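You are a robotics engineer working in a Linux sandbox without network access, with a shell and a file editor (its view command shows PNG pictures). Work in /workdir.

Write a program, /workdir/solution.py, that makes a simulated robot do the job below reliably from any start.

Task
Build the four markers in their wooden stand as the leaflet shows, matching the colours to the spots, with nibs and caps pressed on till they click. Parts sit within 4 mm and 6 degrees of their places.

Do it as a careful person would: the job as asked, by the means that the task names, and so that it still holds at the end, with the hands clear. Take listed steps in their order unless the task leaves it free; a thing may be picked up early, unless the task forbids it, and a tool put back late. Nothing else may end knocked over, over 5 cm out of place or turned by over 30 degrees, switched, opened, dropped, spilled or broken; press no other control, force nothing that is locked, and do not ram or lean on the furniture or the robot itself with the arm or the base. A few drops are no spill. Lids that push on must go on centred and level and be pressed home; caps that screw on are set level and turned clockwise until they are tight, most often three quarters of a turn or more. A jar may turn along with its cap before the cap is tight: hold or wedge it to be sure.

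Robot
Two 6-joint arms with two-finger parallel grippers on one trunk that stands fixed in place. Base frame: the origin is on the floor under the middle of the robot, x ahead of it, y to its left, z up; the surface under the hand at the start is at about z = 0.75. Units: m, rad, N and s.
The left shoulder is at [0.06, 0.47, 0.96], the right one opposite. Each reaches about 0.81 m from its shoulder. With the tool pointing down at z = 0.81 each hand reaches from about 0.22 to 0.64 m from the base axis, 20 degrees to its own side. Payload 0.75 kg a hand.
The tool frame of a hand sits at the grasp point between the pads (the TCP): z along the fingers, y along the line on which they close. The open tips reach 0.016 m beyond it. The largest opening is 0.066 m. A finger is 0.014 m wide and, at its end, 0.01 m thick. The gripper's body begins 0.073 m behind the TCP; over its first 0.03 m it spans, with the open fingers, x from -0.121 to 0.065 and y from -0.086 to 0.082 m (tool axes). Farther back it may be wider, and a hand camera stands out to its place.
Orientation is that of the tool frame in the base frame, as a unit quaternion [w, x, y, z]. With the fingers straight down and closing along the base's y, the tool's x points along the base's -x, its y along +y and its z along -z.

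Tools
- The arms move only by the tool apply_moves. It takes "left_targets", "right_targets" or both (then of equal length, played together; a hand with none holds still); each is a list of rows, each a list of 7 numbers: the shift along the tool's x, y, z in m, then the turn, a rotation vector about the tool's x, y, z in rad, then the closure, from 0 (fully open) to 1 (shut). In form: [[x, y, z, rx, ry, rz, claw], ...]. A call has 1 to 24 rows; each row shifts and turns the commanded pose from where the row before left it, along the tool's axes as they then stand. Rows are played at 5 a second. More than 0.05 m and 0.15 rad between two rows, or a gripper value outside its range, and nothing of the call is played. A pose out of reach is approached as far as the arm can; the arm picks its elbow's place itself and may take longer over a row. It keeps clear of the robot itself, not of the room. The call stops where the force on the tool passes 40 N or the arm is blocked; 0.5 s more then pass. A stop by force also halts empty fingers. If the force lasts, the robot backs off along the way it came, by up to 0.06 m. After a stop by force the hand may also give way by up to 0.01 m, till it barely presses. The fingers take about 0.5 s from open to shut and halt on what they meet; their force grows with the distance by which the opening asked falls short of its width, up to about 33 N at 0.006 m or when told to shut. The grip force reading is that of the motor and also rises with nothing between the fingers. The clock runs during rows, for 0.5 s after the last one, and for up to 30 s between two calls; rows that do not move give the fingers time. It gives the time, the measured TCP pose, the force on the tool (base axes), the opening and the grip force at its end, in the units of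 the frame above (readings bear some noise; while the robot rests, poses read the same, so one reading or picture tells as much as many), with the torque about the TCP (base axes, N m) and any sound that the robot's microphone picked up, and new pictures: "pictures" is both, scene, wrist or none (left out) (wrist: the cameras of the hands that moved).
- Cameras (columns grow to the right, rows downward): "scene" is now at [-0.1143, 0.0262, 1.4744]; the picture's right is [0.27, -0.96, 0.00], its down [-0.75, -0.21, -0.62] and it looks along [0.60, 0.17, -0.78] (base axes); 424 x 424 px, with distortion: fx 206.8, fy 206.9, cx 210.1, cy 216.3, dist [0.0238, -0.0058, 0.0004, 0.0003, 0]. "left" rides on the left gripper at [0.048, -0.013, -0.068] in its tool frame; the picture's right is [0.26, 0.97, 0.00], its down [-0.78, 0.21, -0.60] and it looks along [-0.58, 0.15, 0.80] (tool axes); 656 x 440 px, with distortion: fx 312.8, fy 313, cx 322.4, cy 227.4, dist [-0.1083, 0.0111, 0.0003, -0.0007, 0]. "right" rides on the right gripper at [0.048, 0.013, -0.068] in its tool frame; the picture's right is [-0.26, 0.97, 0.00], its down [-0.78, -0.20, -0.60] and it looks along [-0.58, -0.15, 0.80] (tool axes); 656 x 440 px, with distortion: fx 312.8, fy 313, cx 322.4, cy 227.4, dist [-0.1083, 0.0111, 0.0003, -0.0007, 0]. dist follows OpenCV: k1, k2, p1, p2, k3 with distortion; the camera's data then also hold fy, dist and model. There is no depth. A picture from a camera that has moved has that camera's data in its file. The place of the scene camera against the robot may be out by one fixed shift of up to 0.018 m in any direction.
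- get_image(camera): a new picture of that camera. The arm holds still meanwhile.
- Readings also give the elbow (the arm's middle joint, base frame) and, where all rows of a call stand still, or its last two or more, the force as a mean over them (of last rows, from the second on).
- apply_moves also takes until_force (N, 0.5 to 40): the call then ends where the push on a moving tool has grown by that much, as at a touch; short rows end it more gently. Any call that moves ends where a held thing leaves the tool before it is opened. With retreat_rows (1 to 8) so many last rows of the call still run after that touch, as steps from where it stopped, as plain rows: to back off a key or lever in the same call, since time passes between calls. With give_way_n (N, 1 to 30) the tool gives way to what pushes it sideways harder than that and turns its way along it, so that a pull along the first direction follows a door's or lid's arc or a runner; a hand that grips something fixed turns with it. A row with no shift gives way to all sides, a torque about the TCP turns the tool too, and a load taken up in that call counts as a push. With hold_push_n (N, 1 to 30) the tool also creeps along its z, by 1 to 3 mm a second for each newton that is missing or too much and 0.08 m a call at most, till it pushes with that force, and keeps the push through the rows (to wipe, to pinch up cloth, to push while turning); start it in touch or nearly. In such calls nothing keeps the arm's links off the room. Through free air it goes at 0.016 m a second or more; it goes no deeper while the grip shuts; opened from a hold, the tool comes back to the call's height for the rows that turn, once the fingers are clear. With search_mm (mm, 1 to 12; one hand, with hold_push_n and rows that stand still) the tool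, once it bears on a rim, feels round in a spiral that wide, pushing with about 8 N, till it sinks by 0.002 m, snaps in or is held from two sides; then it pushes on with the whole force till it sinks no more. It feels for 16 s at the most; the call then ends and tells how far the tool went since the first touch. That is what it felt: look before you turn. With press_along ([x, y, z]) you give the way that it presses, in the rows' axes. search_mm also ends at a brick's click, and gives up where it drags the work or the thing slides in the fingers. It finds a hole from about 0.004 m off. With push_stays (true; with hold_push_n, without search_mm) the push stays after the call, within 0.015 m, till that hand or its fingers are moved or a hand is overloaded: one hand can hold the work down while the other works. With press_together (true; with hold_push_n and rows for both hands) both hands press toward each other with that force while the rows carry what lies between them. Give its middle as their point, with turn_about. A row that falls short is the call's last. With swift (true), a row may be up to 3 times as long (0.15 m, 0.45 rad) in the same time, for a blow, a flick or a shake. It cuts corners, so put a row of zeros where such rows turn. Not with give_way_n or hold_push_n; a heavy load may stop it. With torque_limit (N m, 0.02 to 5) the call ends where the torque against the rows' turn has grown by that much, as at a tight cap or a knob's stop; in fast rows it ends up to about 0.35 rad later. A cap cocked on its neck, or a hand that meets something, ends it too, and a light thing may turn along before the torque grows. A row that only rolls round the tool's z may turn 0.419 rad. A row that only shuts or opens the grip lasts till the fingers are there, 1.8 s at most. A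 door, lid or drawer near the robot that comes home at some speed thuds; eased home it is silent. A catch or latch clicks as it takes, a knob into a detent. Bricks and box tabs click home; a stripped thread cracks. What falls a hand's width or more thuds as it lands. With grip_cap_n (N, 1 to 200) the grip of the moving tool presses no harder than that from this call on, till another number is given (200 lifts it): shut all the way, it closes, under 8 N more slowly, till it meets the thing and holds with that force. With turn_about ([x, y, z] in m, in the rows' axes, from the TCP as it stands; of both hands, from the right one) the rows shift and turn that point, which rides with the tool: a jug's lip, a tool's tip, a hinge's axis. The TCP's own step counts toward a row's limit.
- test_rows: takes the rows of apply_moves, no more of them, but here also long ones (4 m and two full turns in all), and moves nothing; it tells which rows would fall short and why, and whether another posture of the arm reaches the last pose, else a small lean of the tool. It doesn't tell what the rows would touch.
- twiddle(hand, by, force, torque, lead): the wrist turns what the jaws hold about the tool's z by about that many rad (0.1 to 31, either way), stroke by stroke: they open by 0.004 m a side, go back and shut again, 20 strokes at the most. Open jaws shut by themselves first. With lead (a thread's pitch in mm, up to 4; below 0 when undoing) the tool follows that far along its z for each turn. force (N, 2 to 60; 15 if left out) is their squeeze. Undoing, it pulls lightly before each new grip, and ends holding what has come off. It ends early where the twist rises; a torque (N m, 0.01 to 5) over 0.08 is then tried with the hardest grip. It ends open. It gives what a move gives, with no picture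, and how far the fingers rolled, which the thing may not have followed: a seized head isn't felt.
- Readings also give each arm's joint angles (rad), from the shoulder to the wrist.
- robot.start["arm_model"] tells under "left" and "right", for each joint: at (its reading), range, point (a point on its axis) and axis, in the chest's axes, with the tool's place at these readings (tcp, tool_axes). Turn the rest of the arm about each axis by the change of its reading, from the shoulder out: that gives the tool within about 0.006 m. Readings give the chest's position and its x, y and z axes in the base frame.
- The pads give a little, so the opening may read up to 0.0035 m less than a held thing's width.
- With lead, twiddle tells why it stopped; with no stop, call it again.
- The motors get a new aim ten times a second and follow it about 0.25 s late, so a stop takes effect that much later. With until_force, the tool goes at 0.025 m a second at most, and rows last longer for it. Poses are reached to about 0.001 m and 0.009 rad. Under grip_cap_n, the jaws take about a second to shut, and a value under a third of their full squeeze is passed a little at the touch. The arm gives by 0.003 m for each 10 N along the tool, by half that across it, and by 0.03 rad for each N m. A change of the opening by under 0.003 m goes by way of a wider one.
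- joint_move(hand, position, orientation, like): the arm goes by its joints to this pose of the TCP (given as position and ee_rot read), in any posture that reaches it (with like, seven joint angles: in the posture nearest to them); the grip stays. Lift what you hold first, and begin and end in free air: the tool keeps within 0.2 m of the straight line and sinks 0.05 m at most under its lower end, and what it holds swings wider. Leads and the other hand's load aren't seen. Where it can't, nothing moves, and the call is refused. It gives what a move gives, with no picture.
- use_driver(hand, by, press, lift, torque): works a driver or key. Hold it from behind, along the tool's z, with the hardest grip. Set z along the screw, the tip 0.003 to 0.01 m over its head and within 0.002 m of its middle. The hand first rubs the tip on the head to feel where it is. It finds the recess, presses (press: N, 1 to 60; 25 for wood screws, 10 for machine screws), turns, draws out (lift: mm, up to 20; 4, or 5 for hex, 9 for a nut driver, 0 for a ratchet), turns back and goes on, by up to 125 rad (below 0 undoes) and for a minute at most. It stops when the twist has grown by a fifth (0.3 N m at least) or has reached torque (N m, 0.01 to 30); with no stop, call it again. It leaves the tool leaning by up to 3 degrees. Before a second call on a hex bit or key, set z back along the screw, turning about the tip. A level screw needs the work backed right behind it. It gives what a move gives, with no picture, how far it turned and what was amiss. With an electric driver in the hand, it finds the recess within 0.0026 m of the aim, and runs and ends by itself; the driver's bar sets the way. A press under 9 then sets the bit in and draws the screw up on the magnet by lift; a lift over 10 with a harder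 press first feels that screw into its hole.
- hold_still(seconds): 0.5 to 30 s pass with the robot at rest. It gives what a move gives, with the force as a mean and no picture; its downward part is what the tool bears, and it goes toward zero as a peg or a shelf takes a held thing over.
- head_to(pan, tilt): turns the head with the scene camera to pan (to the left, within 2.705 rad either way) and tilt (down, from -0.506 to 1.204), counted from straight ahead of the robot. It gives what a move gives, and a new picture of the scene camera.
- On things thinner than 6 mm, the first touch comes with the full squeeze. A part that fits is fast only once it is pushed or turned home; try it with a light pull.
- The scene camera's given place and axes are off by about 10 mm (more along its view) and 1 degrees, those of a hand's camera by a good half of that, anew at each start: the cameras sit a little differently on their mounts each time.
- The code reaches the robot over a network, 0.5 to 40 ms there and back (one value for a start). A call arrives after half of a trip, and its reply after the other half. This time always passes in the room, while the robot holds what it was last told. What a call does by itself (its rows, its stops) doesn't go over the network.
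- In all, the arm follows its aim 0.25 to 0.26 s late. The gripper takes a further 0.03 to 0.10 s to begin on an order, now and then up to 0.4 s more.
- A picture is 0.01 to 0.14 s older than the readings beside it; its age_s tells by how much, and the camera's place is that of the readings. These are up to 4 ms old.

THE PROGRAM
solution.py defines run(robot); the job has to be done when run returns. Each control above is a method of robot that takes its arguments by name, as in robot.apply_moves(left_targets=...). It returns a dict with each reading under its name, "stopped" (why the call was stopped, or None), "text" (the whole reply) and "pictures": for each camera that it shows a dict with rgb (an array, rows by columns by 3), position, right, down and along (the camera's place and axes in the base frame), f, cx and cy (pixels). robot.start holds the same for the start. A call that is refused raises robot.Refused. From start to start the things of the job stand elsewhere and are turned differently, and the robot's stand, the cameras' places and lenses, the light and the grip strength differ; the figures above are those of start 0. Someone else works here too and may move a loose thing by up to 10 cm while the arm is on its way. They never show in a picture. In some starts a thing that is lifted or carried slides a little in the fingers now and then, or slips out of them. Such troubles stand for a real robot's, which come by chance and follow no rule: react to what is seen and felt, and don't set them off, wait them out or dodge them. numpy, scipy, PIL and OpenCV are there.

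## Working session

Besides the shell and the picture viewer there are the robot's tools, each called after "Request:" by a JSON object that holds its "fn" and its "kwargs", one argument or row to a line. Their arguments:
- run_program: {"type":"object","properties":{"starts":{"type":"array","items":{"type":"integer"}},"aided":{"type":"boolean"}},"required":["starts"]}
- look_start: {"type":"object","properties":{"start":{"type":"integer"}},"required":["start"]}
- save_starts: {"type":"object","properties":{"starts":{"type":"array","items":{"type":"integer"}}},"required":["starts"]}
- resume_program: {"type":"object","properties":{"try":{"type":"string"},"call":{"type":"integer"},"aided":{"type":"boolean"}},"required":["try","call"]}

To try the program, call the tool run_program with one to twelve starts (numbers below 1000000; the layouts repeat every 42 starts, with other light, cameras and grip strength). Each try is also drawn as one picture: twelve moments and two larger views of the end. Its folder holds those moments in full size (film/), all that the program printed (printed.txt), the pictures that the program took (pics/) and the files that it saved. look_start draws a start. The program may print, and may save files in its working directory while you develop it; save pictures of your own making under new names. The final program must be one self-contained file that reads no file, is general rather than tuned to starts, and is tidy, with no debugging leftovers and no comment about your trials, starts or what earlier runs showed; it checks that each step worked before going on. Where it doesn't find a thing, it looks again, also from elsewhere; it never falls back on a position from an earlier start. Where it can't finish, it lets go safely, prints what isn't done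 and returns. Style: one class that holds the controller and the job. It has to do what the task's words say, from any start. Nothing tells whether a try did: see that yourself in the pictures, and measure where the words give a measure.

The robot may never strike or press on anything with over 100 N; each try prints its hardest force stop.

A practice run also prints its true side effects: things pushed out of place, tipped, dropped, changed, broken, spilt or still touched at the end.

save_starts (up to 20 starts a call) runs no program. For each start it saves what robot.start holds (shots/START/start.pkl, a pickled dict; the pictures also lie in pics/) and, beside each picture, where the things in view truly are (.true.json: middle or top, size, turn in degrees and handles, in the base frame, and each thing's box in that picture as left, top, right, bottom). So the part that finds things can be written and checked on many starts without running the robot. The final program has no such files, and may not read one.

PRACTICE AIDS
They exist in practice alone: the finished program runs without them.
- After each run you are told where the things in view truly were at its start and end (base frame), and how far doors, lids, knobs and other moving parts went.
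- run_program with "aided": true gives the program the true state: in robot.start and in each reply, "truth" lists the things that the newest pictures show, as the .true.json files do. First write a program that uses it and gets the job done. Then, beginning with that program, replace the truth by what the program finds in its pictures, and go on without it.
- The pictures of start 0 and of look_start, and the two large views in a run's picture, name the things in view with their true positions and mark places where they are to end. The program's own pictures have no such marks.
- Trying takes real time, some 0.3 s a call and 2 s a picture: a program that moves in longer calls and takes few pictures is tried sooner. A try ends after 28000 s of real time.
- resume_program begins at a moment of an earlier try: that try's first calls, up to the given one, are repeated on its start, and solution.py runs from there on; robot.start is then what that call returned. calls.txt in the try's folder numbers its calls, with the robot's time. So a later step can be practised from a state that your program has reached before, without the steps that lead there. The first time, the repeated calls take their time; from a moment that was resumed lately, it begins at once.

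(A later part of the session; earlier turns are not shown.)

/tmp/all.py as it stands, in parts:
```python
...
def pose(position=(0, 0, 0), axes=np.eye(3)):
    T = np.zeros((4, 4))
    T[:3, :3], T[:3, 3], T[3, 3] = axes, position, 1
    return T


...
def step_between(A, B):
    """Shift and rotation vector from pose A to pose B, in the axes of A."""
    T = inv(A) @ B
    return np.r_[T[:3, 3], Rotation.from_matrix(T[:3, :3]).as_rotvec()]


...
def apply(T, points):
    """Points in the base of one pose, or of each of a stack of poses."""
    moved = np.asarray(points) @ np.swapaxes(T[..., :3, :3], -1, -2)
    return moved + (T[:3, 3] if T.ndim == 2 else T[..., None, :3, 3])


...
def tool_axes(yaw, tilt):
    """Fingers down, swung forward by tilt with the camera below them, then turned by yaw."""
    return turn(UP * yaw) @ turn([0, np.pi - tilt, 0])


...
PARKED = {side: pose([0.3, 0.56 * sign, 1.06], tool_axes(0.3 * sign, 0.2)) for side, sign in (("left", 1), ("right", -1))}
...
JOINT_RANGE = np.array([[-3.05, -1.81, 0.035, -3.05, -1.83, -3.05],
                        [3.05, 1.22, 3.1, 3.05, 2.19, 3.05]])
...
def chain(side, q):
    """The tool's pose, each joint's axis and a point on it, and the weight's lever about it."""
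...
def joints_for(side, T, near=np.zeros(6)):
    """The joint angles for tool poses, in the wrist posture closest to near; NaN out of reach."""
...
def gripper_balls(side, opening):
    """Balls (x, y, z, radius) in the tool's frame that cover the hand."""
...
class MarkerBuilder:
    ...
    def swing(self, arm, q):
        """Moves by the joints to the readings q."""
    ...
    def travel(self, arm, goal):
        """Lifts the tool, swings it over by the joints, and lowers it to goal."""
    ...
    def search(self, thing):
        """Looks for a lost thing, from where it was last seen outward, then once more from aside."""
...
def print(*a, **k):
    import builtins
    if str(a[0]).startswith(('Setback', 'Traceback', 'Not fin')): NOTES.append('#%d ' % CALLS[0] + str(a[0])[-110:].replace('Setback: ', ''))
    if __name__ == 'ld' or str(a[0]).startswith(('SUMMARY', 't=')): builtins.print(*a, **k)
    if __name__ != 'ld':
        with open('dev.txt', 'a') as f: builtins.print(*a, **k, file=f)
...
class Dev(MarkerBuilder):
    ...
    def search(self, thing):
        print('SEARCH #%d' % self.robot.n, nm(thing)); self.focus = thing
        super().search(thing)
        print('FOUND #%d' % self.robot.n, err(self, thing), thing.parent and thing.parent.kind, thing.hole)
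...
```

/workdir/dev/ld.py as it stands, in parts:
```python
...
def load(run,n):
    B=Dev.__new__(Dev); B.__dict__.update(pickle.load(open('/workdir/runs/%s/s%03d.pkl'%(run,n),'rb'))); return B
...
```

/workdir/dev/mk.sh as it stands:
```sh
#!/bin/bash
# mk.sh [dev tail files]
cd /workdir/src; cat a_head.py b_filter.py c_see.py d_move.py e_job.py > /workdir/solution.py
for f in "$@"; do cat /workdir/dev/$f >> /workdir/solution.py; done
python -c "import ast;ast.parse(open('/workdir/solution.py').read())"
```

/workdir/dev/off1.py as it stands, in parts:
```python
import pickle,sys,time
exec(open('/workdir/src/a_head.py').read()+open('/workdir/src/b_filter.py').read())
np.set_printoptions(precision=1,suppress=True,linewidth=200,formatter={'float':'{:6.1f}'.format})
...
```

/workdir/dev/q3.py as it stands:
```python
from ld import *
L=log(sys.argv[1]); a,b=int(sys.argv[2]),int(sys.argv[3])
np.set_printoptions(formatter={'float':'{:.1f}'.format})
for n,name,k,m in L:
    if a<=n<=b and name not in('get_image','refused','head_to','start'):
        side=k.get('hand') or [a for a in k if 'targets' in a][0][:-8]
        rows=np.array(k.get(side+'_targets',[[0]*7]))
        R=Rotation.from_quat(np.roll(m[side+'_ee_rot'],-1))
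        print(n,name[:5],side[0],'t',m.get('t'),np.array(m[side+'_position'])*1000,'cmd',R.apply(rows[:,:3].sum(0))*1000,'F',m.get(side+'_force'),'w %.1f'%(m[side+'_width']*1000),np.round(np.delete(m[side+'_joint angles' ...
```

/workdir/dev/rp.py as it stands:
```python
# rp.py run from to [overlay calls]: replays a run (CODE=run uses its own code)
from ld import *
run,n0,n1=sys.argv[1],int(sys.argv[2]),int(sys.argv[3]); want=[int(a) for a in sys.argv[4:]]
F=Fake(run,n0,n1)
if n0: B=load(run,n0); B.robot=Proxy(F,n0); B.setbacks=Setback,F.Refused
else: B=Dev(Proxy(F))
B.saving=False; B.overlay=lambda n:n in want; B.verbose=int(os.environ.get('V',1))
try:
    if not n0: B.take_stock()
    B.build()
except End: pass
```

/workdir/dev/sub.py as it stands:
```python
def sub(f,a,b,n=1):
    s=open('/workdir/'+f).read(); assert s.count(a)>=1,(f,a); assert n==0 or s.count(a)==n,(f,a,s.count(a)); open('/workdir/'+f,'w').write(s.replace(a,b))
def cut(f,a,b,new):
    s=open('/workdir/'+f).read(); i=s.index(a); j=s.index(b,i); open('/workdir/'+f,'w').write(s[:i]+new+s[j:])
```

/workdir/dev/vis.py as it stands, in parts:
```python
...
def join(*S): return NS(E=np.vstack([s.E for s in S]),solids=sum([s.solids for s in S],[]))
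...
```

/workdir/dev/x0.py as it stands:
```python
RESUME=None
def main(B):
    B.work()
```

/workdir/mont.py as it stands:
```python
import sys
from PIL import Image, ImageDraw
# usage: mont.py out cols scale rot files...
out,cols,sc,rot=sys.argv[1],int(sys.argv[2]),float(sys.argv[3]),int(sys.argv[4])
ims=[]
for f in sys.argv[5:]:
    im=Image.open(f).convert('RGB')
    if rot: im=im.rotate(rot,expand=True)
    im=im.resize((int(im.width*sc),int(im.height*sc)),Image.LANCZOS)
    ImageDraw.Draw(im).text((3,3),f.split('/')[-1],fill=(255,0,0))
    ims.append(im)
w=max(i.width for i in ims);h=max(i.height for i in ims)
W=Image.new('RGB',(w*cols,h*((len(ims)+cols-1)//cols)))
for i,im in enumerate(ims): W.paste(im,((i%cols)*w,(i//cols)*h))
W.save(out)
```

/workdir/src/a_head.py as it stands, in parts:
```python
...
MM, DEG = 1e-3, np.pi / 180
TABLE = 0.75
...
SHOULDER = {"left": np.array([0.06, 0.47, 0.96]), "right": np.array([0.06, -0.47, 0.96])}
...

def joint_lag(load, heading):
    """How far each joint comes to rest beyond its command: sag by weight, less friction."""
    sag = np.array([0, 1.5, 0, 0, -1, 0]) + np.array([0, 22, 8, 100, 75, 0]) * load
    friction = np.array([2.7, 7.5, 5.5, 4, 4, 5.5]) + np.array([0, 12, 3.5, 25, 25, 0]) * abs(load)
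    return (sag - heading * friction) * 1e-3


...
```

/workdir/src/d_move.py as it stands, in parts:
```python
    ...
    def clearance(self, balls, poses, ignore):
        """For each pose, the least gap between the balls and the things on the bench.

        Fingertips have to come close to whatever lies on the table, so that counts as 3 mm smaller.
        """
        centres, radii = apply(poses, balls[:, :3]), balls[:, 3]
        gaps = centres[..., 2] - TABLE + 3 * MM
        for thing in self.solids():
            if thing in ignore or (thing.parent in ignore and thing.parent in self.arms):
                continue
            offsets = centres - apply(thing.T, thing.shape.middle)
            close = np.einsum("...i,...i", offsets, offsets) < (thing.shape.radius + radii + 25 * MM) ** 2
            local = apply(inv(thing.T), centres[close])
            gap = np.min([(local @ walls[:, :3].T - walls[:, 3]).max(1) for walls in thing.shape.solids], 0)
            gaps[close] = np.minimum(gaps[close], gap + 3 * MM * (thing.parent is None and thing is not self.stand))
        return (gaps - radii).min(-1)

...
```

```bash
cd /workdir/dev; python - <<'E'
from sub import *
sub('src/d_move.py','''        gaps = centres[..., 2] - TABLE + 3 * MM
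''','''        gaps = np.minimum(centres[..., 2] - TABLE + 3 * MM, gap_to_body(centres))
''')
sub('src/d_move.py','the least gap between the balls and the things on the bench.','the least gap between the balls and the robot or the things on the bench.')
sub('src/a_head.py','''def joint_lag(''','''def gap_to_body(points):
    """Distances to the robot's deck and to the feet of its shoulders."""
    x, y, z = np.moveaxis(points, -1, 0)
    shoulder = np.hypot(x - SHOULDER["left"][0], abs(y) - SHOULDER["left"][1])
    return np.minimum(*(np.hypot(beside.clip(0), above.clip(0))
                        for beside, above in ((x - 0.19, z - 0.84), (shoulder - 0.125, z - 0.9))))


def joint_lag(''')
E
python - <<'E'
from ld import *
LAY=pickle.load(open('/workdir/lay.pkl','rb'))
print(' '.join('%d:%.2f/%.0f'%(s,t['centre'][0],t['yaw']) for s in LAY for t in LAY[s] if t['name']=='marker stand'))
E
N=9 python rs.py 027_start207 021_start1 021_start15 021_start27 021_start32 021_start38 021_start43 021_start51 021_start6 022_start128 022_start132 023_start164 023_start165 2>&1 | cut -c1-170 | grep -v "^    "
```

```text
0:0.46/144 1:0.36/16 2:0.50/166 3:0.37/-123 4:0.36/93 5:0.37/45 6:0.56/165 7:0.34/-27 8:0.35/-1 9:0.39/28 10:0.34/45 11:0.40/-14 12:0.48/91 13:0.45/-27 14:0.52/-110 15:0.29/-104 16:0.39/52 17:0.43/-47 18:0.36/-74 19:0.35/-168 20:0.50/-63 21:0.41/108 22:0.48/148 23:0.47/55 24:0.46/-10 25:0.35/4 26:0.54/156 27:0.46/5 28:0.43/20 29:0.36/23 30:0.38/100 31:0.36/150 32:0.48/48 33:0.29/-110 34:0.34/164 35:0.35/109 36:0.36/-22 37:0.47/-12 38:0.57/138 39:0.58/-66 40:0.35/147 41:0.39/69
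027_start207 r:R-sopgbH r:R-sopgbH r:R-sopgbH l:S-opgb l:S-opgb l:S-pb l:S-pb l:S-pb l:S-pb cpu 6
021_start1 r:R-sopgbH l:S-opgb l:- r:R- l:S- l:- r:R- r:R- r:R- cpu 7
021_start15 r:R-sopgbH l:-sopgbH l:-sopgbH r:R-sopgbH r:R-sopgbH r:R-sopgbH l:S-opgb l:-pgb l:S- cpu 6
021_start27 r:R-sopgbH l:S-opgb l:- r:R- r:R- r:R- l:S- l:S- l:S- cpu 6
021_start32 r:R-sopgbH l:S-opgb l:- r:R- r:R- r:R- l:S- l:S- l:S- cpu 5
021_start38 r:R-sopgbH l:S-opgb l:- r:R- r:R- r:R- l:S- l:S- l:S- cpu 6
021_start43 r:R-sopgbH l:S-opgb l:- r:R- r:R- r:R- l:S- l:S- l:S- cpu 6
021_start51 r:R-sopgbH l:S-opgb l:- r:R- r:R- r:R- l:S- l:S- l:S- cpu 6
021_start6 r:R-sopgbH l:RS-opgb l:S- r:RS- l:RS- r:R- r:RS- r:RS- l:RS- cpu 7
022_start128 r:R-sopgbH r:R-sopgbH r:R-sopgbH l:S-opgb l:S-opgb l:S-opgb l:S- l:RS- r:RS- cpu 7
022_start132 r:R-sopgbH r:R-sopgbH r:R-sopgbH l:S-opgb l:S-opgb l:S-opgb l:S- l:RS- r:RS- cpu 7
023_start164 r:R-sopgbH r:R-sopgbH r:R-sopgbH l:S-opgb l:S-opgb l:S-opb l:S- l:S- r:RS- cpu 6
023_start165 r:R-sopgbH r:R-sopgbH r:R-sopgbH l:S-opgb l:S-opgb l:S-opb l:S- l:RS- r:RS- cpu 7
```

```bash
cd /workdir/dev; (python dry.py 15 7 34 10 18 > /tmp/d0.txt 2>&1 &) ; python dry.py 33 35 40 19 8 > /tmp/d1.txt 2>&1; sleep 5; cat /tmp/d0.txt /tmp/d1.txt | uniq | cut -c1-300; python plan1.py 15 33; ./mk.sh tail.py x0.py
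```

```text
15 moves 16 calls 472 rows 1786 30s []
7 moves 16 calls 479 rows 1816 30s []
34 moves 17 calls 500 rows 1833 31s []
10 moves 16 calls 495 rows 1987 29s []
18 moves 16 calls 449 rows 1698 28s []
33 moves 16 calls 500 rows 2309 31s ['sing 0.07 dq4 -1.4 empty z0.92-0.96:pick/travel']
35 moves 17 calls 478 rows 1722 43s ['sing 0.01 dq4 -0.2 nib z0.80-0.90:line_up/travel']
40 moves 17 calls 510 rows 2012 34s []
19 moves 16 calls 468 rows 1836 28s []
8 moves 16 calls 445 rows 1608 27s []
15 | l60v0.7 l60v0.7 l60v0.6 l60v0.3 | l25 l25 l25 l35 | l45 r45 l45 l45 | l25 l25!V l25!V l25 26s
33 | l60 l60 l80 l60 | r25 r25!V r25!V l35!V | r45 r55 r45 r45 | r25 r25 r45 r25 33s
```

Request:
{"fn": "run_program", "kwargs": {
  "starts": [243,253,261,266],
  "aided": true
}}

```text
start 243: the program ran to its end; ended at 2082 s after 1904 calls; force stops 0; side effects: none; picture: runs/029_start243/film.png
truly, at the start (base frame, m): marker stand middle [0.287, 0.097, 0.768], turned -110.0 degrees; orange marker barrel middle [0.358, 0.332, 0.775], turned -84.0 degrees; orange ink cartridge middle [0.42, -0.105, 0.802], turned -90.0 degrees; purple marker barrel middle [0.362, 0.425, 0.775], turned -90.0 degrees; purple ink cartridge middle [0.42, -0.205, 0.802], turned -90.0 degrees; green marker barrel middle [0.355, 0.283, 0.775], turned -92.0 degrees; green ink cartridge middle [0.42, -0.055, 0.802], turned -90.0 degrees; blue marker barrel middle [0.362, 0.375, 0.775], turned -90.0 degrees; blue ink cartridge middle [0.42, -0.155, 0.802], turned -90.0 degrees; marker nib middle [0.36, -0.055, 0.797], turned -90.0 degrees; orange round cap middle [0.3, -0.205, 0.789], turned -90.0 degrees; marker nib middle [0.36, -0.105, 0.797], turned -90.0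 degrees; purple round cap middle [0.3, -0.155, 0.789], turned -90.0 degrees; marker nib middle [0.36, -0.155, 0.797], turned -90.0 degrees; green round cap middle [0.3, -0.105, 0.789], turned -90.0 degrees; marker nib middle [0.36, -0.205, 0.797], turned -90.0 degrees
truly, at the end (base frame, m): marker stand middle [0.288, 0.097, 0.768], turned -110.0 degrees; orange marker barrel middle [0.358, 0.332, 0.775], turned -84.0 degrees; orange ink cartridge middle [0.42, -0.105, 0.802], turned -90.0 degrees; purple marker barrel middle [0.305, 0.119, 0.802], turned 160.0 degrees; purple ink cartridge middle [0.42, -0.205, 0.802], turned -90.0 degrees; green marker barrel middle [0.401, 0.047, 0.794], turned 178.0 degrees; blue marker barrel middle [0.362, 0.375, 0.775], turned -90.0 degrees; blue ink cartridge middle [0.42, -0.155, 0.802], turned -90.0 degrees; marker nib middle [0.36, -0.055, 0.797], turned -90.0 degrees; orange round cap middle [0.3, -0.205, 0.789], turned -90.0 degrees; marker nib middle [0.36, -0.105, 0.797], turned -90.0 degrees; purple round cap middle [0.3, -0.155, 0.789], turned -90.0 degrees; marker nib middle [0.36, -0.155, 0.797], turned -90.0 degrees; green round cap middle [0.3, -0.105, 0.789], turned -90.0 degrees; marker nib middle [0.36, -0.205, 0.797], turned -90.0 degrees; blue round cap middle [0.3, -0.055, 0.789], turned -90.0 degrees
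SUMMARY ['#133 the green barrel is not where it was', '#167 the green barrel is not where it was', '#243 the green barrel was not found', '#319 the green barrel was not found', '#395 the green barrel was not found', '#470 the green barrel was not found', '#545 the green barrel was not found', '#620 the green barrel was not found', '#696 the green barrel was not found', '#771 the green barrel was not found', '#846 the green barrel was not found', '#921 the green barrel was not found', '#996 the green barrel was not found', '#1071 the green barrel was not found', '#1147 the green barrel was not found', '#1223 the green barrel was not found', '#1297 the green barrel was not found', '#1373 the green barrel was not found', '#1448 the green barrel was not found', '#1524 the green barrel was not found', '#1600 the green barrel was not found', '#1675 the green barrel was not found', '#1750 the green barrel was not found', '#1826 the green barrel was not found', '#1902 the green barrel was not found', '#1902  green cap, blue cap, nib, nib, nib, nib, purple cartridge, blue cartridge, orange cartridge, green cartridge.']
t=2082 calls=1904 cpu=241

start 253: the program ran to its end; ended at 742 s after 533 calls; force stops 0; side effects: refill blue nib is still touched; picture: runs/029_start253/film.png
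truly, at the start (base frame, m): marker stand middle [0.362, 0.208, 0.768], turned 16.0 degrees; orange marker barrel middle [0.312, 0.425, 0.775], turned -90.0 degrees; orange ink cartridge middle [0.37, -0.005, 0.802], turned -90.0 degrees; purple marker barrel middle [0.312, 0.516, 0.775], turned -86.0 degrees; purple ink cartridge middle [0.37, -0.105, 0.802], turned -90.0 degrees; green marker barrel middle [0.312, 0.375, 0.775], turned -90.0 degrees; green ink cartridge middle [0.37, 0.045, 0.802], turned -90.0 degrees; blue marker barrel middle [0.312, 0.475, 0.775], turned -90.0 degrees; blue ink cartridge middle [0.37, -0.055, 0.802], turned -90.0 degrees; marker nib middle [0.31, 0.045, 0.797], turned -90.0 degrees; orange round cap middle [0.25, -0.105, 0.789], turned -90.0 degrees; marker nib middle [0.31, -0.005, 0.797], turned -90.0 degrees; purple round cap middle [0.25, -0.055, 0.789], turned -90.0 degrees; marker nib middle [0.31, -0.055, 0.797], turned -90.0 degrees; green round cap middle [0.25, -0.005, 0.789], turned -90.0 degrees; marker nib middle [0.31, -0.105, 0.797], turned -90.0 degrees
truly, at the end (base frame, m): marker stand middle [0.361, 0.209, 0.768], turned 16.0 degrees; orange marker barrel middle [0.282, 0.193, 0.802], turned -164.0 degrees; purple marker barrel middle [0.333, 0.208, 0.802], turned -164.0 degrees; green marker barrel middle [0.385, 0.224, 0.802], turned -164.0 degrees; blue marker barrel middle [0.437, 0.239, 0.802], turned -164.0 degrees; marker nib middle [0.334, 0.208, 0.865], turned -177.0 degrees; orange round cap middle [0.25, -0.105, 0.789], turned -90.0 degrees; marker nib middle [0.282, 0.193, 0.865], turned 136.0 degrees; purple round cap middle [0.25, -0.055, 0.789], turned -90.0 degrees; marker nib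 middle [0.385, 0.224, 0.865], turned -165.0 degrees; green round cap middle [0.25, -0.005, 0.789], turned -90.0 degrees; marker nib middle [0.44, 0.239, 0.957], turned 92.0 degrees; blue round cap middle [0.25, 0.045, 0.789], turned -90.0 degrees; marker leaflet middle [0.599, 0.21, 0.883], turned -90.0 degrees; crimper frame middle [0.283, -0.485, 0.803], turned -90.0 degrees; hand wheel middle [0.24, -0.676, 0.78], turned -131.0 degrees
SUMMARY ['#503 the right arm fell short', '#504 the left arm fell short', '#505 the left arm fell short', '#506 the left arm fell short', '#507 the left arm fell short', '#508 the left arm fell short', '#509 the left arm fell short', '#510 the left arm fell short', '#511 the left arm fell short', '#512 the left arm fell short', '#513 the left arm fell short', '#514 the left arm fell short', '#515 the left arm fell short', '#516 the left arm fell short', '#517 the left arm fell short', '#518 the left arm fell short', '#519 the left arm fell short', '#520 the left arm fell short', '#521 the left arm fell short', '#522 the left arm fell short', '#523 the left arm fell short', '#524 the left arm fell short', '#525 the left arm fell short', '#526 the left arm fell short', '#527 the left arm fell short', '#527 Not finished, as too many setbacks. Not in place: orange cap, purple cap, green cap, blue cap, nib.']
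t=742 calls=533 cpu=74

start 261: the program ran to its end; ended at 830 s after 631 calls; force stops 0; side effects: none; picture: runs/029_start261/film.png
truly, at the start (base frame, m): marker stand middle [0.394, 0.144, 0.768], turned 28.0 degrees; orange marker barrel middle [0.362, 0.375, 0.775], turned -90.0 degrees; orange ink cartridge middle [0.42, -0.055, 0.802], turned -90.0 degrees; purple marker barrel middle [0.362, 0.475, 0.775], turned -90.0 degrees; purple ink cartridge middle [0.42, -0.155, 0.802], turned -90.0 degrees; green marker barrel middle [0.356, 0.33, 0.775], turned -93.0 degrees; green ink cartridge middle [0.42, -0.005, 0.802], turned -90.0 degrees; blue marker barrel middle [0.357, 0.416, 0.775], turned -94.0 degrees; blue ink cartridge middle [0.42, -0.105, 0.802], turned -90.0 degrees; marker nib middle [0.36, -0.005, 0.797], turned -90.0 degrees; orange round cap middle [0.3, -0.155, 0.789], turned -90.0 degrees; marker nib middle [0.36, -0.055, 0.797], turned -90.0 degrees; purple round cap middle [0.3, -0.105, 0.789], turned -90.0 degrees; marker nib middle [0.36, -0.105, 0.797], turned -90.0 degrees; green round cap middle [0.3, -0.055, 0.789], turned -90.0 degrees; marker nib middle [0.36, -0.155, 0.797], turned -90.0 degrees
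truly, at the end (base frame, m): marker stand middle [0.394, 0.144, 0.768], turned 29.0 degrees; orange marker barrel middle [0.32, 0.112, 0.802], turned -152.0 degrees; purple marker barrel middle [0.367, 0.138, 0.802], turned -152.0 degrees; green marker barrel middle [0.415, 0.164, 0.802], turned -151.0 degrees; blue marker barrel middle [0.462, 0.189, 0.802], turned -151.0 degrees; marker nib middle [0.462, 0.189, 0.865], turned -76.0 degrees; orange round cap middle [0.32, 0.112, 0.883], turned 58.0 degrees; marker nib middle [0.32, 0.112, 0.865], turned -167.0 degrees; purple round cap middle [0.367, 0.138, 0.883], turned -61.0 degrees; marker nib middle [0.367, 0.138, 0.865], turned 179.0 degrees; green round cap middle [0.415, 0.164, 0.883], turned -32.0 degrees; marker nib middle [0.415, 0.164, 0.865], turned 163.0 degrees; blue round cap middle [0.462, 0.189, 0.883], turned -46.0 degrees; wooden pumpkin middle [0.31, 0.63, 0.775], turned -90.0 degrees; plywood bat middle [0.358, 0.622, 0.772], turned -90.0 degrees; tall tree middle [0.442, 0.616, 0.809], turned -90.0 degrees
SUMMARY []
t=830 calls=631 cpu=97

start 266: the program ran to its end; ended at 1118 s after 794 calls; force stops 0; side effects: none; picture: runs/029_start266/film.png
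truly, at the start (base frame, m): marker stand middle [0.519, 0.164, 0.768], turned -110.0 degrees; orange marker barrel middle [0.458, 0.363, 0.775], turned -91.0 degrees; orange ink cartridge middle [0.52, -0.055, 0.802], turned -90.0 degrees; purple marker barrel middle [0.462, 0.475, 0.775], turned -90.0 degrees; purple ink cartridge middle [0.52, -0.155, 0.802], turned -90.0 degrees; green marker barrel middle [0.462, 0.325, 0.775], turned -90.0 degrees; green ink cartridge middle [0.52, -0.005, 0.802], turned -90.0 degrees; blue marker barrel middle [0.463, 0.428, 0.775], turned -90.0 degrees; blue ink cartridge middle [0.52, -0.105, 0.802], turned -90.0 degrees; marker nib middle [0.46, -0.005, 0.797], turned -90.0 degrees; orange round cap middle [0.4, -0.155, 0.789], turned -90.0 degrees; marker nib middle [0.46, -0.055, 0.797], turned -90.0 degrees; purple round cap middle [0.4, -0.105, 0.789], turned -90.0 degrees; marker nib middle [0.46, -0.105, 0.797], turned -90.0 degrees; green round cap middle [0.4, -0.055, 0.789], turned -90.0 degrees; marker nib middle [0.46, -0.155, 0.797], turned -90.0 degrees
truly, at the end (base frame, m): marker stand middle [0.521, 0.161, 0.768], turned -110.0 degrees; orange marker barrel middle [0.555, 0.235, 0.802], turned -110.0 degrees; purple marker barrel middle [0.537, 0.184, 0.802], turned -109.0 degrees; green marker barrel middle [0.519, 0.133, 0.802], turned -110.0 degrees; blue marker barrel middle [0.501, 0.082, 0.802], turned -109.0 degrees; marker nib middle [0.519, 0.133, 0.865], turned 55.0 degrees; orange round cap middle [0.555, 0.235, 0.883], turned -111.0 degrees; marker nib middle [0.555, 0.235, 0.865], turned -37.0 degrees; purple round cap middle [0.537, 0.184, 0.883], turned -95.0 degrees; marker nib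 middle [0.537, 0.184, 0.865], turned -174.0 degrees; green round cap middle [0.519, 0.133, 0.883], turned -94.0 degrees; marker nib middle [0.501, 0.082, 0.865], turned -155.0 degrees; blue round cap middle [0.501, 0.082, 0.883], turned -50.0 degrees; wooden pumpkin middle [0.41, 0.63, 0.775], turned -90.0 degrees; crimper frame middle [0.433, -0.535, 0.803], turned -90.0 degrees; plywood bat middle [0.458, 0.622, 0.772], turned -90.0 degrees
SUMMARY []
t=1118 calls=794 cpu=152
```

```bash
cd /workdir/dev; sed -n '/^MOVE #[5-9][0-9] /,/#18[0-9] look/p' ../runs/029_start243/dev.txt | cut -c1-170 | head -40; echo; grep -n -A14 "^MOVE #4[6-9]" ../runs/029_start253/dev.txt | tail -18 | cut -c1-230; python q3.py 029_start253 494 505 | cut -c1-200
```

```text
MOVE #80 grbarr left tilt 90 h 71 drop 0 hole None merit 0.92 t=112
 #90 look l jump[-0.5 -0.8 -0.5] R? SY n3 miss [] grbarr e[-2.2 2.1 0.5] z-19 t90 sh0.81 stan e[-0.8 1.3 0.1] z0 t0
 #92 look l jump[0.1 0.1 -0.1] R? SY n3 miss [] grbarr e[-2.3 2.1 0.5] z-19 t90 sh0.79 stan e[-0.8 1.2 0.1] z0 t0
 #96 look l jump[-0.4 -0.1 -0.8] R? SY n3 miss [] grbarr e[-1.5 1.9 -0.9] z27 t90 sh0.78 stan e[-0.8 1.2 0.1] z0 t0
 #107 look l jump[-0.0 -0.0 0.0] R? S? n1 miss [] grbarr e[-0.3 3.4 0.8] z120 t0 sh0.74 stan e[-0.8 1.2 0.1] z0 t0
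 #108 look r jump[0.8 0.9 -1.3] RY SY n9 miss [] grbarr e[0.2 3.6 0.0] z120 t0 sh0.75 stan e[-0.4 1.3 0.0] z0 t0
 #110 look l jump[0.6 -0.2 0.5] RY S? n7 miss [] grbarr e[0.7 4.2 0.7] z11 t1 sh0.74 stan e[-0.4 1.4 0.0] z0 t0
 #111 look r jump[-0.1 -0.1 -0.5] RY SY n8 miss [] grbarr e[0.7 4.1 0.3] z11 t1 sh0.63 stan e[-0.4 1.5 0.0] z0 t0
 #113 look r jump[-0.0 -0.0 -0.2] RY SY n8 miss [] grbarr e[0.7 3.7 0.4] z3 t0 sh0.6 stan e[-0.4 1.5 0.0] z0 t0
 #116 look r jump[0.0 0.0 -0.2] RY SY n8 miss [] grbarr e[0.9 4.3 0.3] z3 t0 sh0.63 stan e[-0.4 1.5 0.0] z0 t0
  LOWER #116 est miss [0.8 0.5]
 #117 steer miss[0.4 0.0 0.9] rot[0.4 -0.2 0.3] F[-5.7, 2.5, 5.6] [0.8 -0.2 0.9]
 #122 look r jump[0.9 -0.3 0.6] RY SY n9 miss [] grbarr e[1.4 4.7 -0.1] z0 t0 sh0.69 stan e[-0.4 1.4 0.1] z0 t0
MOVE #122 grbarr left tilt 20 h 72 drop 0 hole 2 merit 1.90 t=187
 #133 look l jump[0.8 0.4 0.4] RY SY n5 miss [] grbarr e[1.5 4.8 -0.1] z0 t0 sh0.53 stan e[-0.3 1.8 -0.0] z0 t0
Setback: the green barrel is not where it was
REGROUP #133
SEARCH #136 grbarr
 #139 look l jump[0.5 0.3 1.4] RY SY n10 miss [] grbarr e[1.5 4.9 -0.1] z0 t0 shNone stan e[-0.2 1.8 -0.0] z0 t0
 #143 look l jump[0.2 0.1 -0.2] RY SY n12 miss [] grbarr e[1.7 4.7 -0.1] z0 t0 shNone stan e[-0.0 1.7 -0.0] z0 t0
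 #147 look l jump[0.5 0.5 -0.1] RY SY n8 miss [] grbarr e[1.7 4.8 -0.1] z0 t0 shNone stan e[0.0 1.8 -0.0] z0 t0
 #150 look l jump[0.3 0.4 0.0] RY SY n11 miss [] grbarr e[1.7 4.8 -0.1] z0 t0 shNone stan e[0.0 1.8 -0.0] z0 t0
 #153 look l jump[0.3 0.0 0.4] R? SY n3 miss [] grbarr e[1.7 4.8 -0.1] z0 t0 shNone stan e[-0.0 1.8 -0.0] z0 t0
 #158 look r jump[-0.7 0.3 0.5] RY SY n10 miss [] grbarr e[1.8 4.8 -0.1] z0 t0 shNone stan e[0.0 1.8 -0.0] z0 t0
 #162 look r jump[0.7 -0.3 -0.8] RY SY n10 miss [] grbarr e[1.8 13.1 -7.1] z0 t0 shNone stan e[0.0 1.7 -0.0] z0 t0
FOUND #162 grbarr e[1.8 13.1 -7.1] z0 t0 None None
MOVE #162 grbarr right tilt 60 h 64 drop 8 hole 2 merit 1.26 t=247
 #167 look r jump[0.6 0.9 1.2] RY SY n4 miss ['grbarr'] grbarr e[1.4 12.7 -7.1] z0 t0 sh0.14 stan e[-0.3 1.5 -0.0] z0 t0
Setback: the green barrel is not where it was
REGROUP #167
SEARCH #170 grbarr
 #177 look l jump[0.6 0.6 0.5] RY SY n7 miss [] grbarr e[1.5 12.7 -7.2] z0 t0 shNone stan e[-0.3 1.6 -0.0] z0 t0
 #180 look l jump[-0.4 -0.6 0.0] RY SY n11 miss [] grbarr e[1.4 12.7 -7.2] z0 t0 shNone stan e[-0.3 1.6 -0.0] z0 t0

182:MOVE #480 nib left tilt 45 h 26 drop 0 hole 3 merit 0.62 t=674
183- #488 look l jump[-0.1 0.1 -0.2] R? S? n2 miss [] nib e[4.1 0.6 -0.2] z20 t0 sh0.78 stan e[1.7 -0.4 -0.1] z0 t0
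184- #490 look l jump[-0.2 -0.1 0.8] RY S? n3 miss [] nib e[4.1 0.5 -0.2] z20 t0 sh0.67 stan e[1.7 -0.4 -0.1] z0 t0
185- #494 look l jump[-0.6 1.1 -2.8] RY S? n1 miss ['orcap', 'pucap'] nib e[4.1 2.7 -3.0] z45 t3 sh0.71 stan e[1.7 -0.4 -0.1] z0 t0
186-   #503 None ['right hand out of reach, approached as far as the arm can: row 14 (row 14: the arm would meet the other arm; short by 0.019 m and 0.0 rad)']
187-Setback: the right arm fell short
188-REGROUP #503
189-   #504 None ['left hand out of reach, approached as far as the arm can: row 1 (row 1: the arm would meet the other arm; short by 0.011 m and 0.035 rad)']
190-Setback: the left arm fell short
191-REGROUP #504
192-   #505 None ['left hand out of reach, approached as far as the arm can: row 1 (row 1: the arm would meet the other arm; short by 0.015 m and 0.017 rad)']
193-Setback: the left arm fell short
194-REGROUP #505
195-   #506 None ['left hand out of reach, approached as far as the arm can: row 1 (row 1: the arm would meet the other arm; short by 0.015 m and 0.017 rad)']
196-Setback: the left arm fell short
495 apply l t 697.1 [305.4 -108.6 944.4] cmd [3.5 -4.9 126.2] F [-3.0, 2.8, -6.6] w 19.1 [1.0, 0.68, 1.11, 0.71, 0.92, -1.18] 13  
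496 joint l t 698.4 [335.5 -31.9 914.1] cmd [0.0 0.0 0.0] F [11.0, -16.3, -0.9] w 18.7 [0.96, 0.66, 1.12, 0.36, 1.15, -0.33] 1  
497 joint l t 699.7 [371.4 61.2 902.8] cmd [0.0 0.0 0.0] F [-7.5, 8.8, -4.8] w 18.7 [0.91, 0.63, 1.16, 0.02, 1.37, 0.5] 1  
498 joint l t 701.0 [409.6 157.1 905.4] cmd [0.0 0.0 0.0] F [-12.5, 13.9, -2.1] w 18.7 [0.87, 0.63, 1.21, -0.32, 1.57, 1.34] 1  
499 joint l t 702.4 [441.2 239.3 962.8] cmd [0.0 0.0 0.0] F [-8.0, 7.1, -4.4] w 18.5 [0.82, 0.59, 1.24, -0.67, 1.77, 2.17] 1  
500 apply r t 705.3 [290.0 -554.0 1151.0] cmd [1.2 -0.3 88.9] F [-6.5, 3.9, -9.3] w 66.1 [-0.39, -0.44, 1.71, 0.05, 1.71, -0.01] 11  
501 joint r t 707.0 [457.7 -309.0 1178.9] cmd [0.0 0.0 0.0] F [-11.2, -5.9, -9.1] w 66.1 [0.46, 0.07, 1.13, -0.15, 1.58, 0.31] 1  
502 joint r t 708.6 [274.4 78.1 1145.9] cmd [0.0 0.0 0.0] F [-5.4, -21.0, -10.0] w 66.1 [1.31, 0.58, 0.56, -0.36, 1.46, 0.64] 1  
503 apply r t 712.0 [288.9 126.1 1007.8] cmd [14.7 48.6 -165.1] F [0.6, 2.6, 5.8] w 66.1 [1.32, 0.69, 0.84, -0.41, 1.1, 0.81] 16  
504 apply l t 712.7 [443.1 239.7 964.8] cmd [2.6 -2.2 40.0] F [-0.9, 1.0, -1.9] w 18.5 [0.82, 0.59, 1.23, -0.67, 1.78, 2.17] 7  
505 apply l t 713.4 [443.1 239.7 964.9] cmd [1.0 1.2 45.6] F [-1.0, 2.3, -1.9] w 18.5 [0.82, 0.59, 1.23, -0.67, 1.78, 2.17] 7  
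```

```bash
cd /workdir/dev; cat > x5.py <<'E'
RESUME=None
def skeleton(side,q):
    c=chain(side,q); P=c.points
    return np.vstack([np.linspace(P[0],P[2],6),np.linspace(P[2],P[4],8),np.linspace(P[4],c.T[:3,3],6),apply(c.T,[[-.1,0,-.116],[0,.066,-.093],[0,-.066,-.093]])])
def main(B):
    arm,oth=B.arms; out=[]
    for a in B.arms: B.swing(a, joints_for(a.side, B.above(a, a.T, 1.05)))
    for a in B.arms: B.travel(a,PARKED[a.side])
    rng=np.random.default_rng(0); R=B.robot.r
    def sample(side,z0,z1):
        while 1:
            ax=tool_axes(rng.uniform(-2.2,2.2),rng.uniform(.2,1.2)); T=pose([rng.uniform(.25,.45),rng.uniform(-.15,.15),rng.uniform(z0,z1)],ax); q=joints_for(side,T)
            if not np.isnan(q).any() and q[2]>.5 and (q>JOINT_RANGE[0]+.1).all() and (q<JOINT_RANGE[1]-.1).all() and abs(q[4])>.3: return q
    for rep in range(10):
        B.travel(oth,chain('right',sample('right',.97,1.0)).T); qo=oth.command.copy(); S=skeleton('right',qo)
        dist=lambda q:norm(skeleton('left',q)[:,None]-S,axis=2).min()
        n=0
        for it in range(3000):
            q=sample('left',.92,1.08)
            if dist(q)>.06: continue
            way=np.linspace(arm.command,q,60); d=np.array([dist(a) for a in way]); i=np.argmax(d<.17); j=np.argmax(d<.06)
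            if i<2 or way[0,4]*q[4]<0: continue
            Q=list(np.linspace(way[0],way[i],6))+list(np.linspace(way[i],way[j],20)[1:]); P=[chain('left',a).T for a in Q]
            try: m=R.test_rows(left_targets=[[*step_between(A,C).tolist(),0] for A,C in zip(P,P[1:])])
            except R.Refused as e: continue
            out.append((np.array(Q),qo,m['text'])); n+=1
            if n>=25: break
    pickle.dump(out,open('probe.pkl','wb'))
E
./mk.sh tail.py x5.py
```

```text
(no output)
```

Request:
{"fn": "run_program", "kwargs": {
  "starts": [174],
  "aided": true
}}

```text
start 174: the program ran to its end; ended at 45 s after 274 calls; force stops 0; side effects: none; picture: runs/030_start174/film.png
truly, at the start (base frame, m): marker stand middle [0.561, 0.089, 0.768], turned 165.0 degrees; orange marker barrel middle [0.51, 0.328, 0.775], turned -83.0 degrees; orange ink cartridge middle [0.57, -0.105, 0.802], turned -90.0 degrees; purple marker barrel middle [0.512, 0.425, 0.775], turned -90.0 degrees; purple ink cartridge middle [0.57, -0.205, 0.802], turned -90.0 degrees; green marker barrel middle [0.512, 0.275, 0.775], turned -90.0 degrees; green ink cartridge middle [0.57, -0.055, 0.802], turned -90.0 degrees; blue marker barrel middle [0.512, 0.375, 0.775], turned -90.0 degrees; blue ink cartridge middle [0.57, -0.155, 0.802], turned -90.0 degrees; marker nib middle [0.51, -0.055, 0.797], turned -90.0 degrees; orange round cap middle [0.45, -0.205, 0.789], turned -90.0 degrees; marker nib middle [0.51, -0.105, 0.797], turned -90.0 degrees; purple round cap middle [0.45, -0.155, 0.789], turned -90.0 degrees; marker nib middle [0.51, -0.155, 0.797], turned -90.0 degrees; green round cap middle [0.45, -0.105, 0.789], turned -90.0 degrees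; marker nib middle [0.51, -0.205, 0.797], turned -90.0 degrees
truly, at the end (base frame, m): marker stand middle [0.561, 0.089, 0.768], turned 165.0 degrees; orange marker barrel middle [0.51, 0.328, 0.775], turned -83.0 degrees; orange ink cartridge middle [0.57, -0.105, 0.802], turned -90.0 degrees; purple marker barrel middle [0.512, 0.425, 0.775], turned -90.0 degrees; purple ink cartridge middle [0.57, -0.205, 0.802], turned -90.0 degrees; green marker barrel middle [0.512, 0.275, 0.775], turned -90.0 degrees; green ink cartridge middle [0.57, -0.055, 0.802], turned -90.0 degrees; blue marker barrel middle [0.512, 0.375, 0.775], turned -90.0 degrees; blue ink cartridge middle [0.57, -0.155, 0.802], turned -90.0 degrees; orange round cap middle [0.45, -0.205, 0.789], turned -90.0 degrees; marker nib middle [0.51, -0.105, 0.797], turned -90.0 degrees; purple round cap middle [0.45, -0.155, 0.789], turned -90.0 degrees; marker nib middle [0.51, -0.155, 0.797], turned -90.0 degrees; green round cap middle [0.45, -0.105, 0.789], turned -90.0 degrees; marker nib middle [0.51, -0.205, 0.797], turned -90.0 degrees; blue round cap middle [0.45, -0.055, 0.789], turned -90.0 degrees
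SUMMARY []
t=44 calls=24 cpu=9
```

```bash
cd /workdir/dev; cat > arm2.py <<'E'
from ld import *
import re,collections
from scipy.optimize import least_squares
np.set_printoptions(formatter={'float':'{:.0f}'.format})
D=pickle.load(open('/workdir/runs/030_start174/probe.pkl','rb'))
bad=[];c=collections.Counter()
for Q,qo,t in D:
    m=re.search(r'\(row (\d+): ([^;]*)',t); c[(int(m[1])>5,m[2][:30]) if m else 'ok']+=1
    if m and int(m[1])>5 and 'other arm' in m[2]: bad.append((Q[int(m[1])-1],qo))
print(c)
def balls(side,q,r=(.035,.035)):
    c=chain(side,q); P=c.points; g=gripper_balls(side,.066)
    return np.vstack([np.c_[np.linspace(P[0],P[2],8),np.full(8,r[0])],np.c_[np.linspace(P[2],P[4],10),np.full(10,r[1])],np.c_[apply(c.T,g[:,:3]),g[:,3]]])
names=['up']*8+['fore']*10+['fing']*48+['cam']*2+['bar']*14+['motor']*5+['wrist']*3
res=collections.defaultdict(list)
for q,qo in bad:
    A,B=balls('left',q),balls('right',qo); d=norm(A[:,None,:3]-B[:,:3],axis=2)-A[:,3:]-B[:,3]; i,j=np.unravel_index(d.argmin(),d.shape)
    res[tuple(sorted((names[i],names[j])))].append(d.min()*1000)
for k,v in sorted(res.items()): print(k,len(v),np.percentile(v,[0,50,90,100]))
E
python arm2.py
```

```text
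Counter({'ok': 196, (True, 'the arm would meet the other a'): 54})
('bar', 'cam') 1 [6 6 6 6]
('bar', 'fing') 3 [-3 3 6 7]
('bar', 'fore') 2 [16 20 23 24]
('bar', 'motor') 1 [18 18 18 18]
('bar', 'wrist') 14 [1 6 10 11]
('cam', 'fing') 3 [-19 -7 -5 -4]
('fing', 'wrist') 2 [4 4 4 4]
('fore', 'motor') 10 [5 19 31 32]
('motor', 'wrist') 18 [-4 8 9 23]
```

```bash
cd /workdir/dev; CODE=029_start243 V=3 python rp.py 029_start243 122 150 133 139 143 147 2>&1 | grep -E "grbarr" | cut -c1-100 | head -30; python ../mont.py /tmp/m.jpg 2 0.6 0 /tmp/o133.jpg /tmp/o139.jpg /tmp/o143.jpg /tmp/o147.jpg
```

```text
MOVE #122 grbarr left tilt 20 h 72 drop 0 hole 2 merit 1.90 t=0
      match grbarr least 0.50 False 0.49
      match grbarr least 0.64 False 0.53
 #133 look l jump[0.8 0.4 0.4] RY SY n5 miss [] grbarr e[1.5 4.8 -0.1] z0 t0 sh0.53 stan e[-0.3 1.8 
SEARCH #136 grbarr
 #139 look l jump[0.5 0.3 1.4] RY SY n10 miss [] grbarr e[1.5 4.9 -0.1] z0 t0 shNone stan e[-0.2 1.8
      match grbarr least inf True 0.05
      match grbarr least 0.65 True 0.05
 #143 look l jump[0.2 0.1 -0.2] RY SY n12 miss [] grbarr e[1.7 4.7 -0.1] z0 t0 shNone stan e[-0.0 1.
 #147 look l jump[0.5 0.5 -0.1] RY SY n8 miss [] grbarr e[1.7 4.8 -0.1] z0 t0 shNone stan e[0.0 1.8 
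 #150 look l jump[0.3 0.4 0.0] RY SY n11 miss [] grbarr e[1.7 4.8 -0.1] z0 t0 shNone stan e[0.0 1.8 
      match grbarr least inf True 0.3
      match grbarr least inf True 0.3
      match grbarr least 0.66 True 0.3
```

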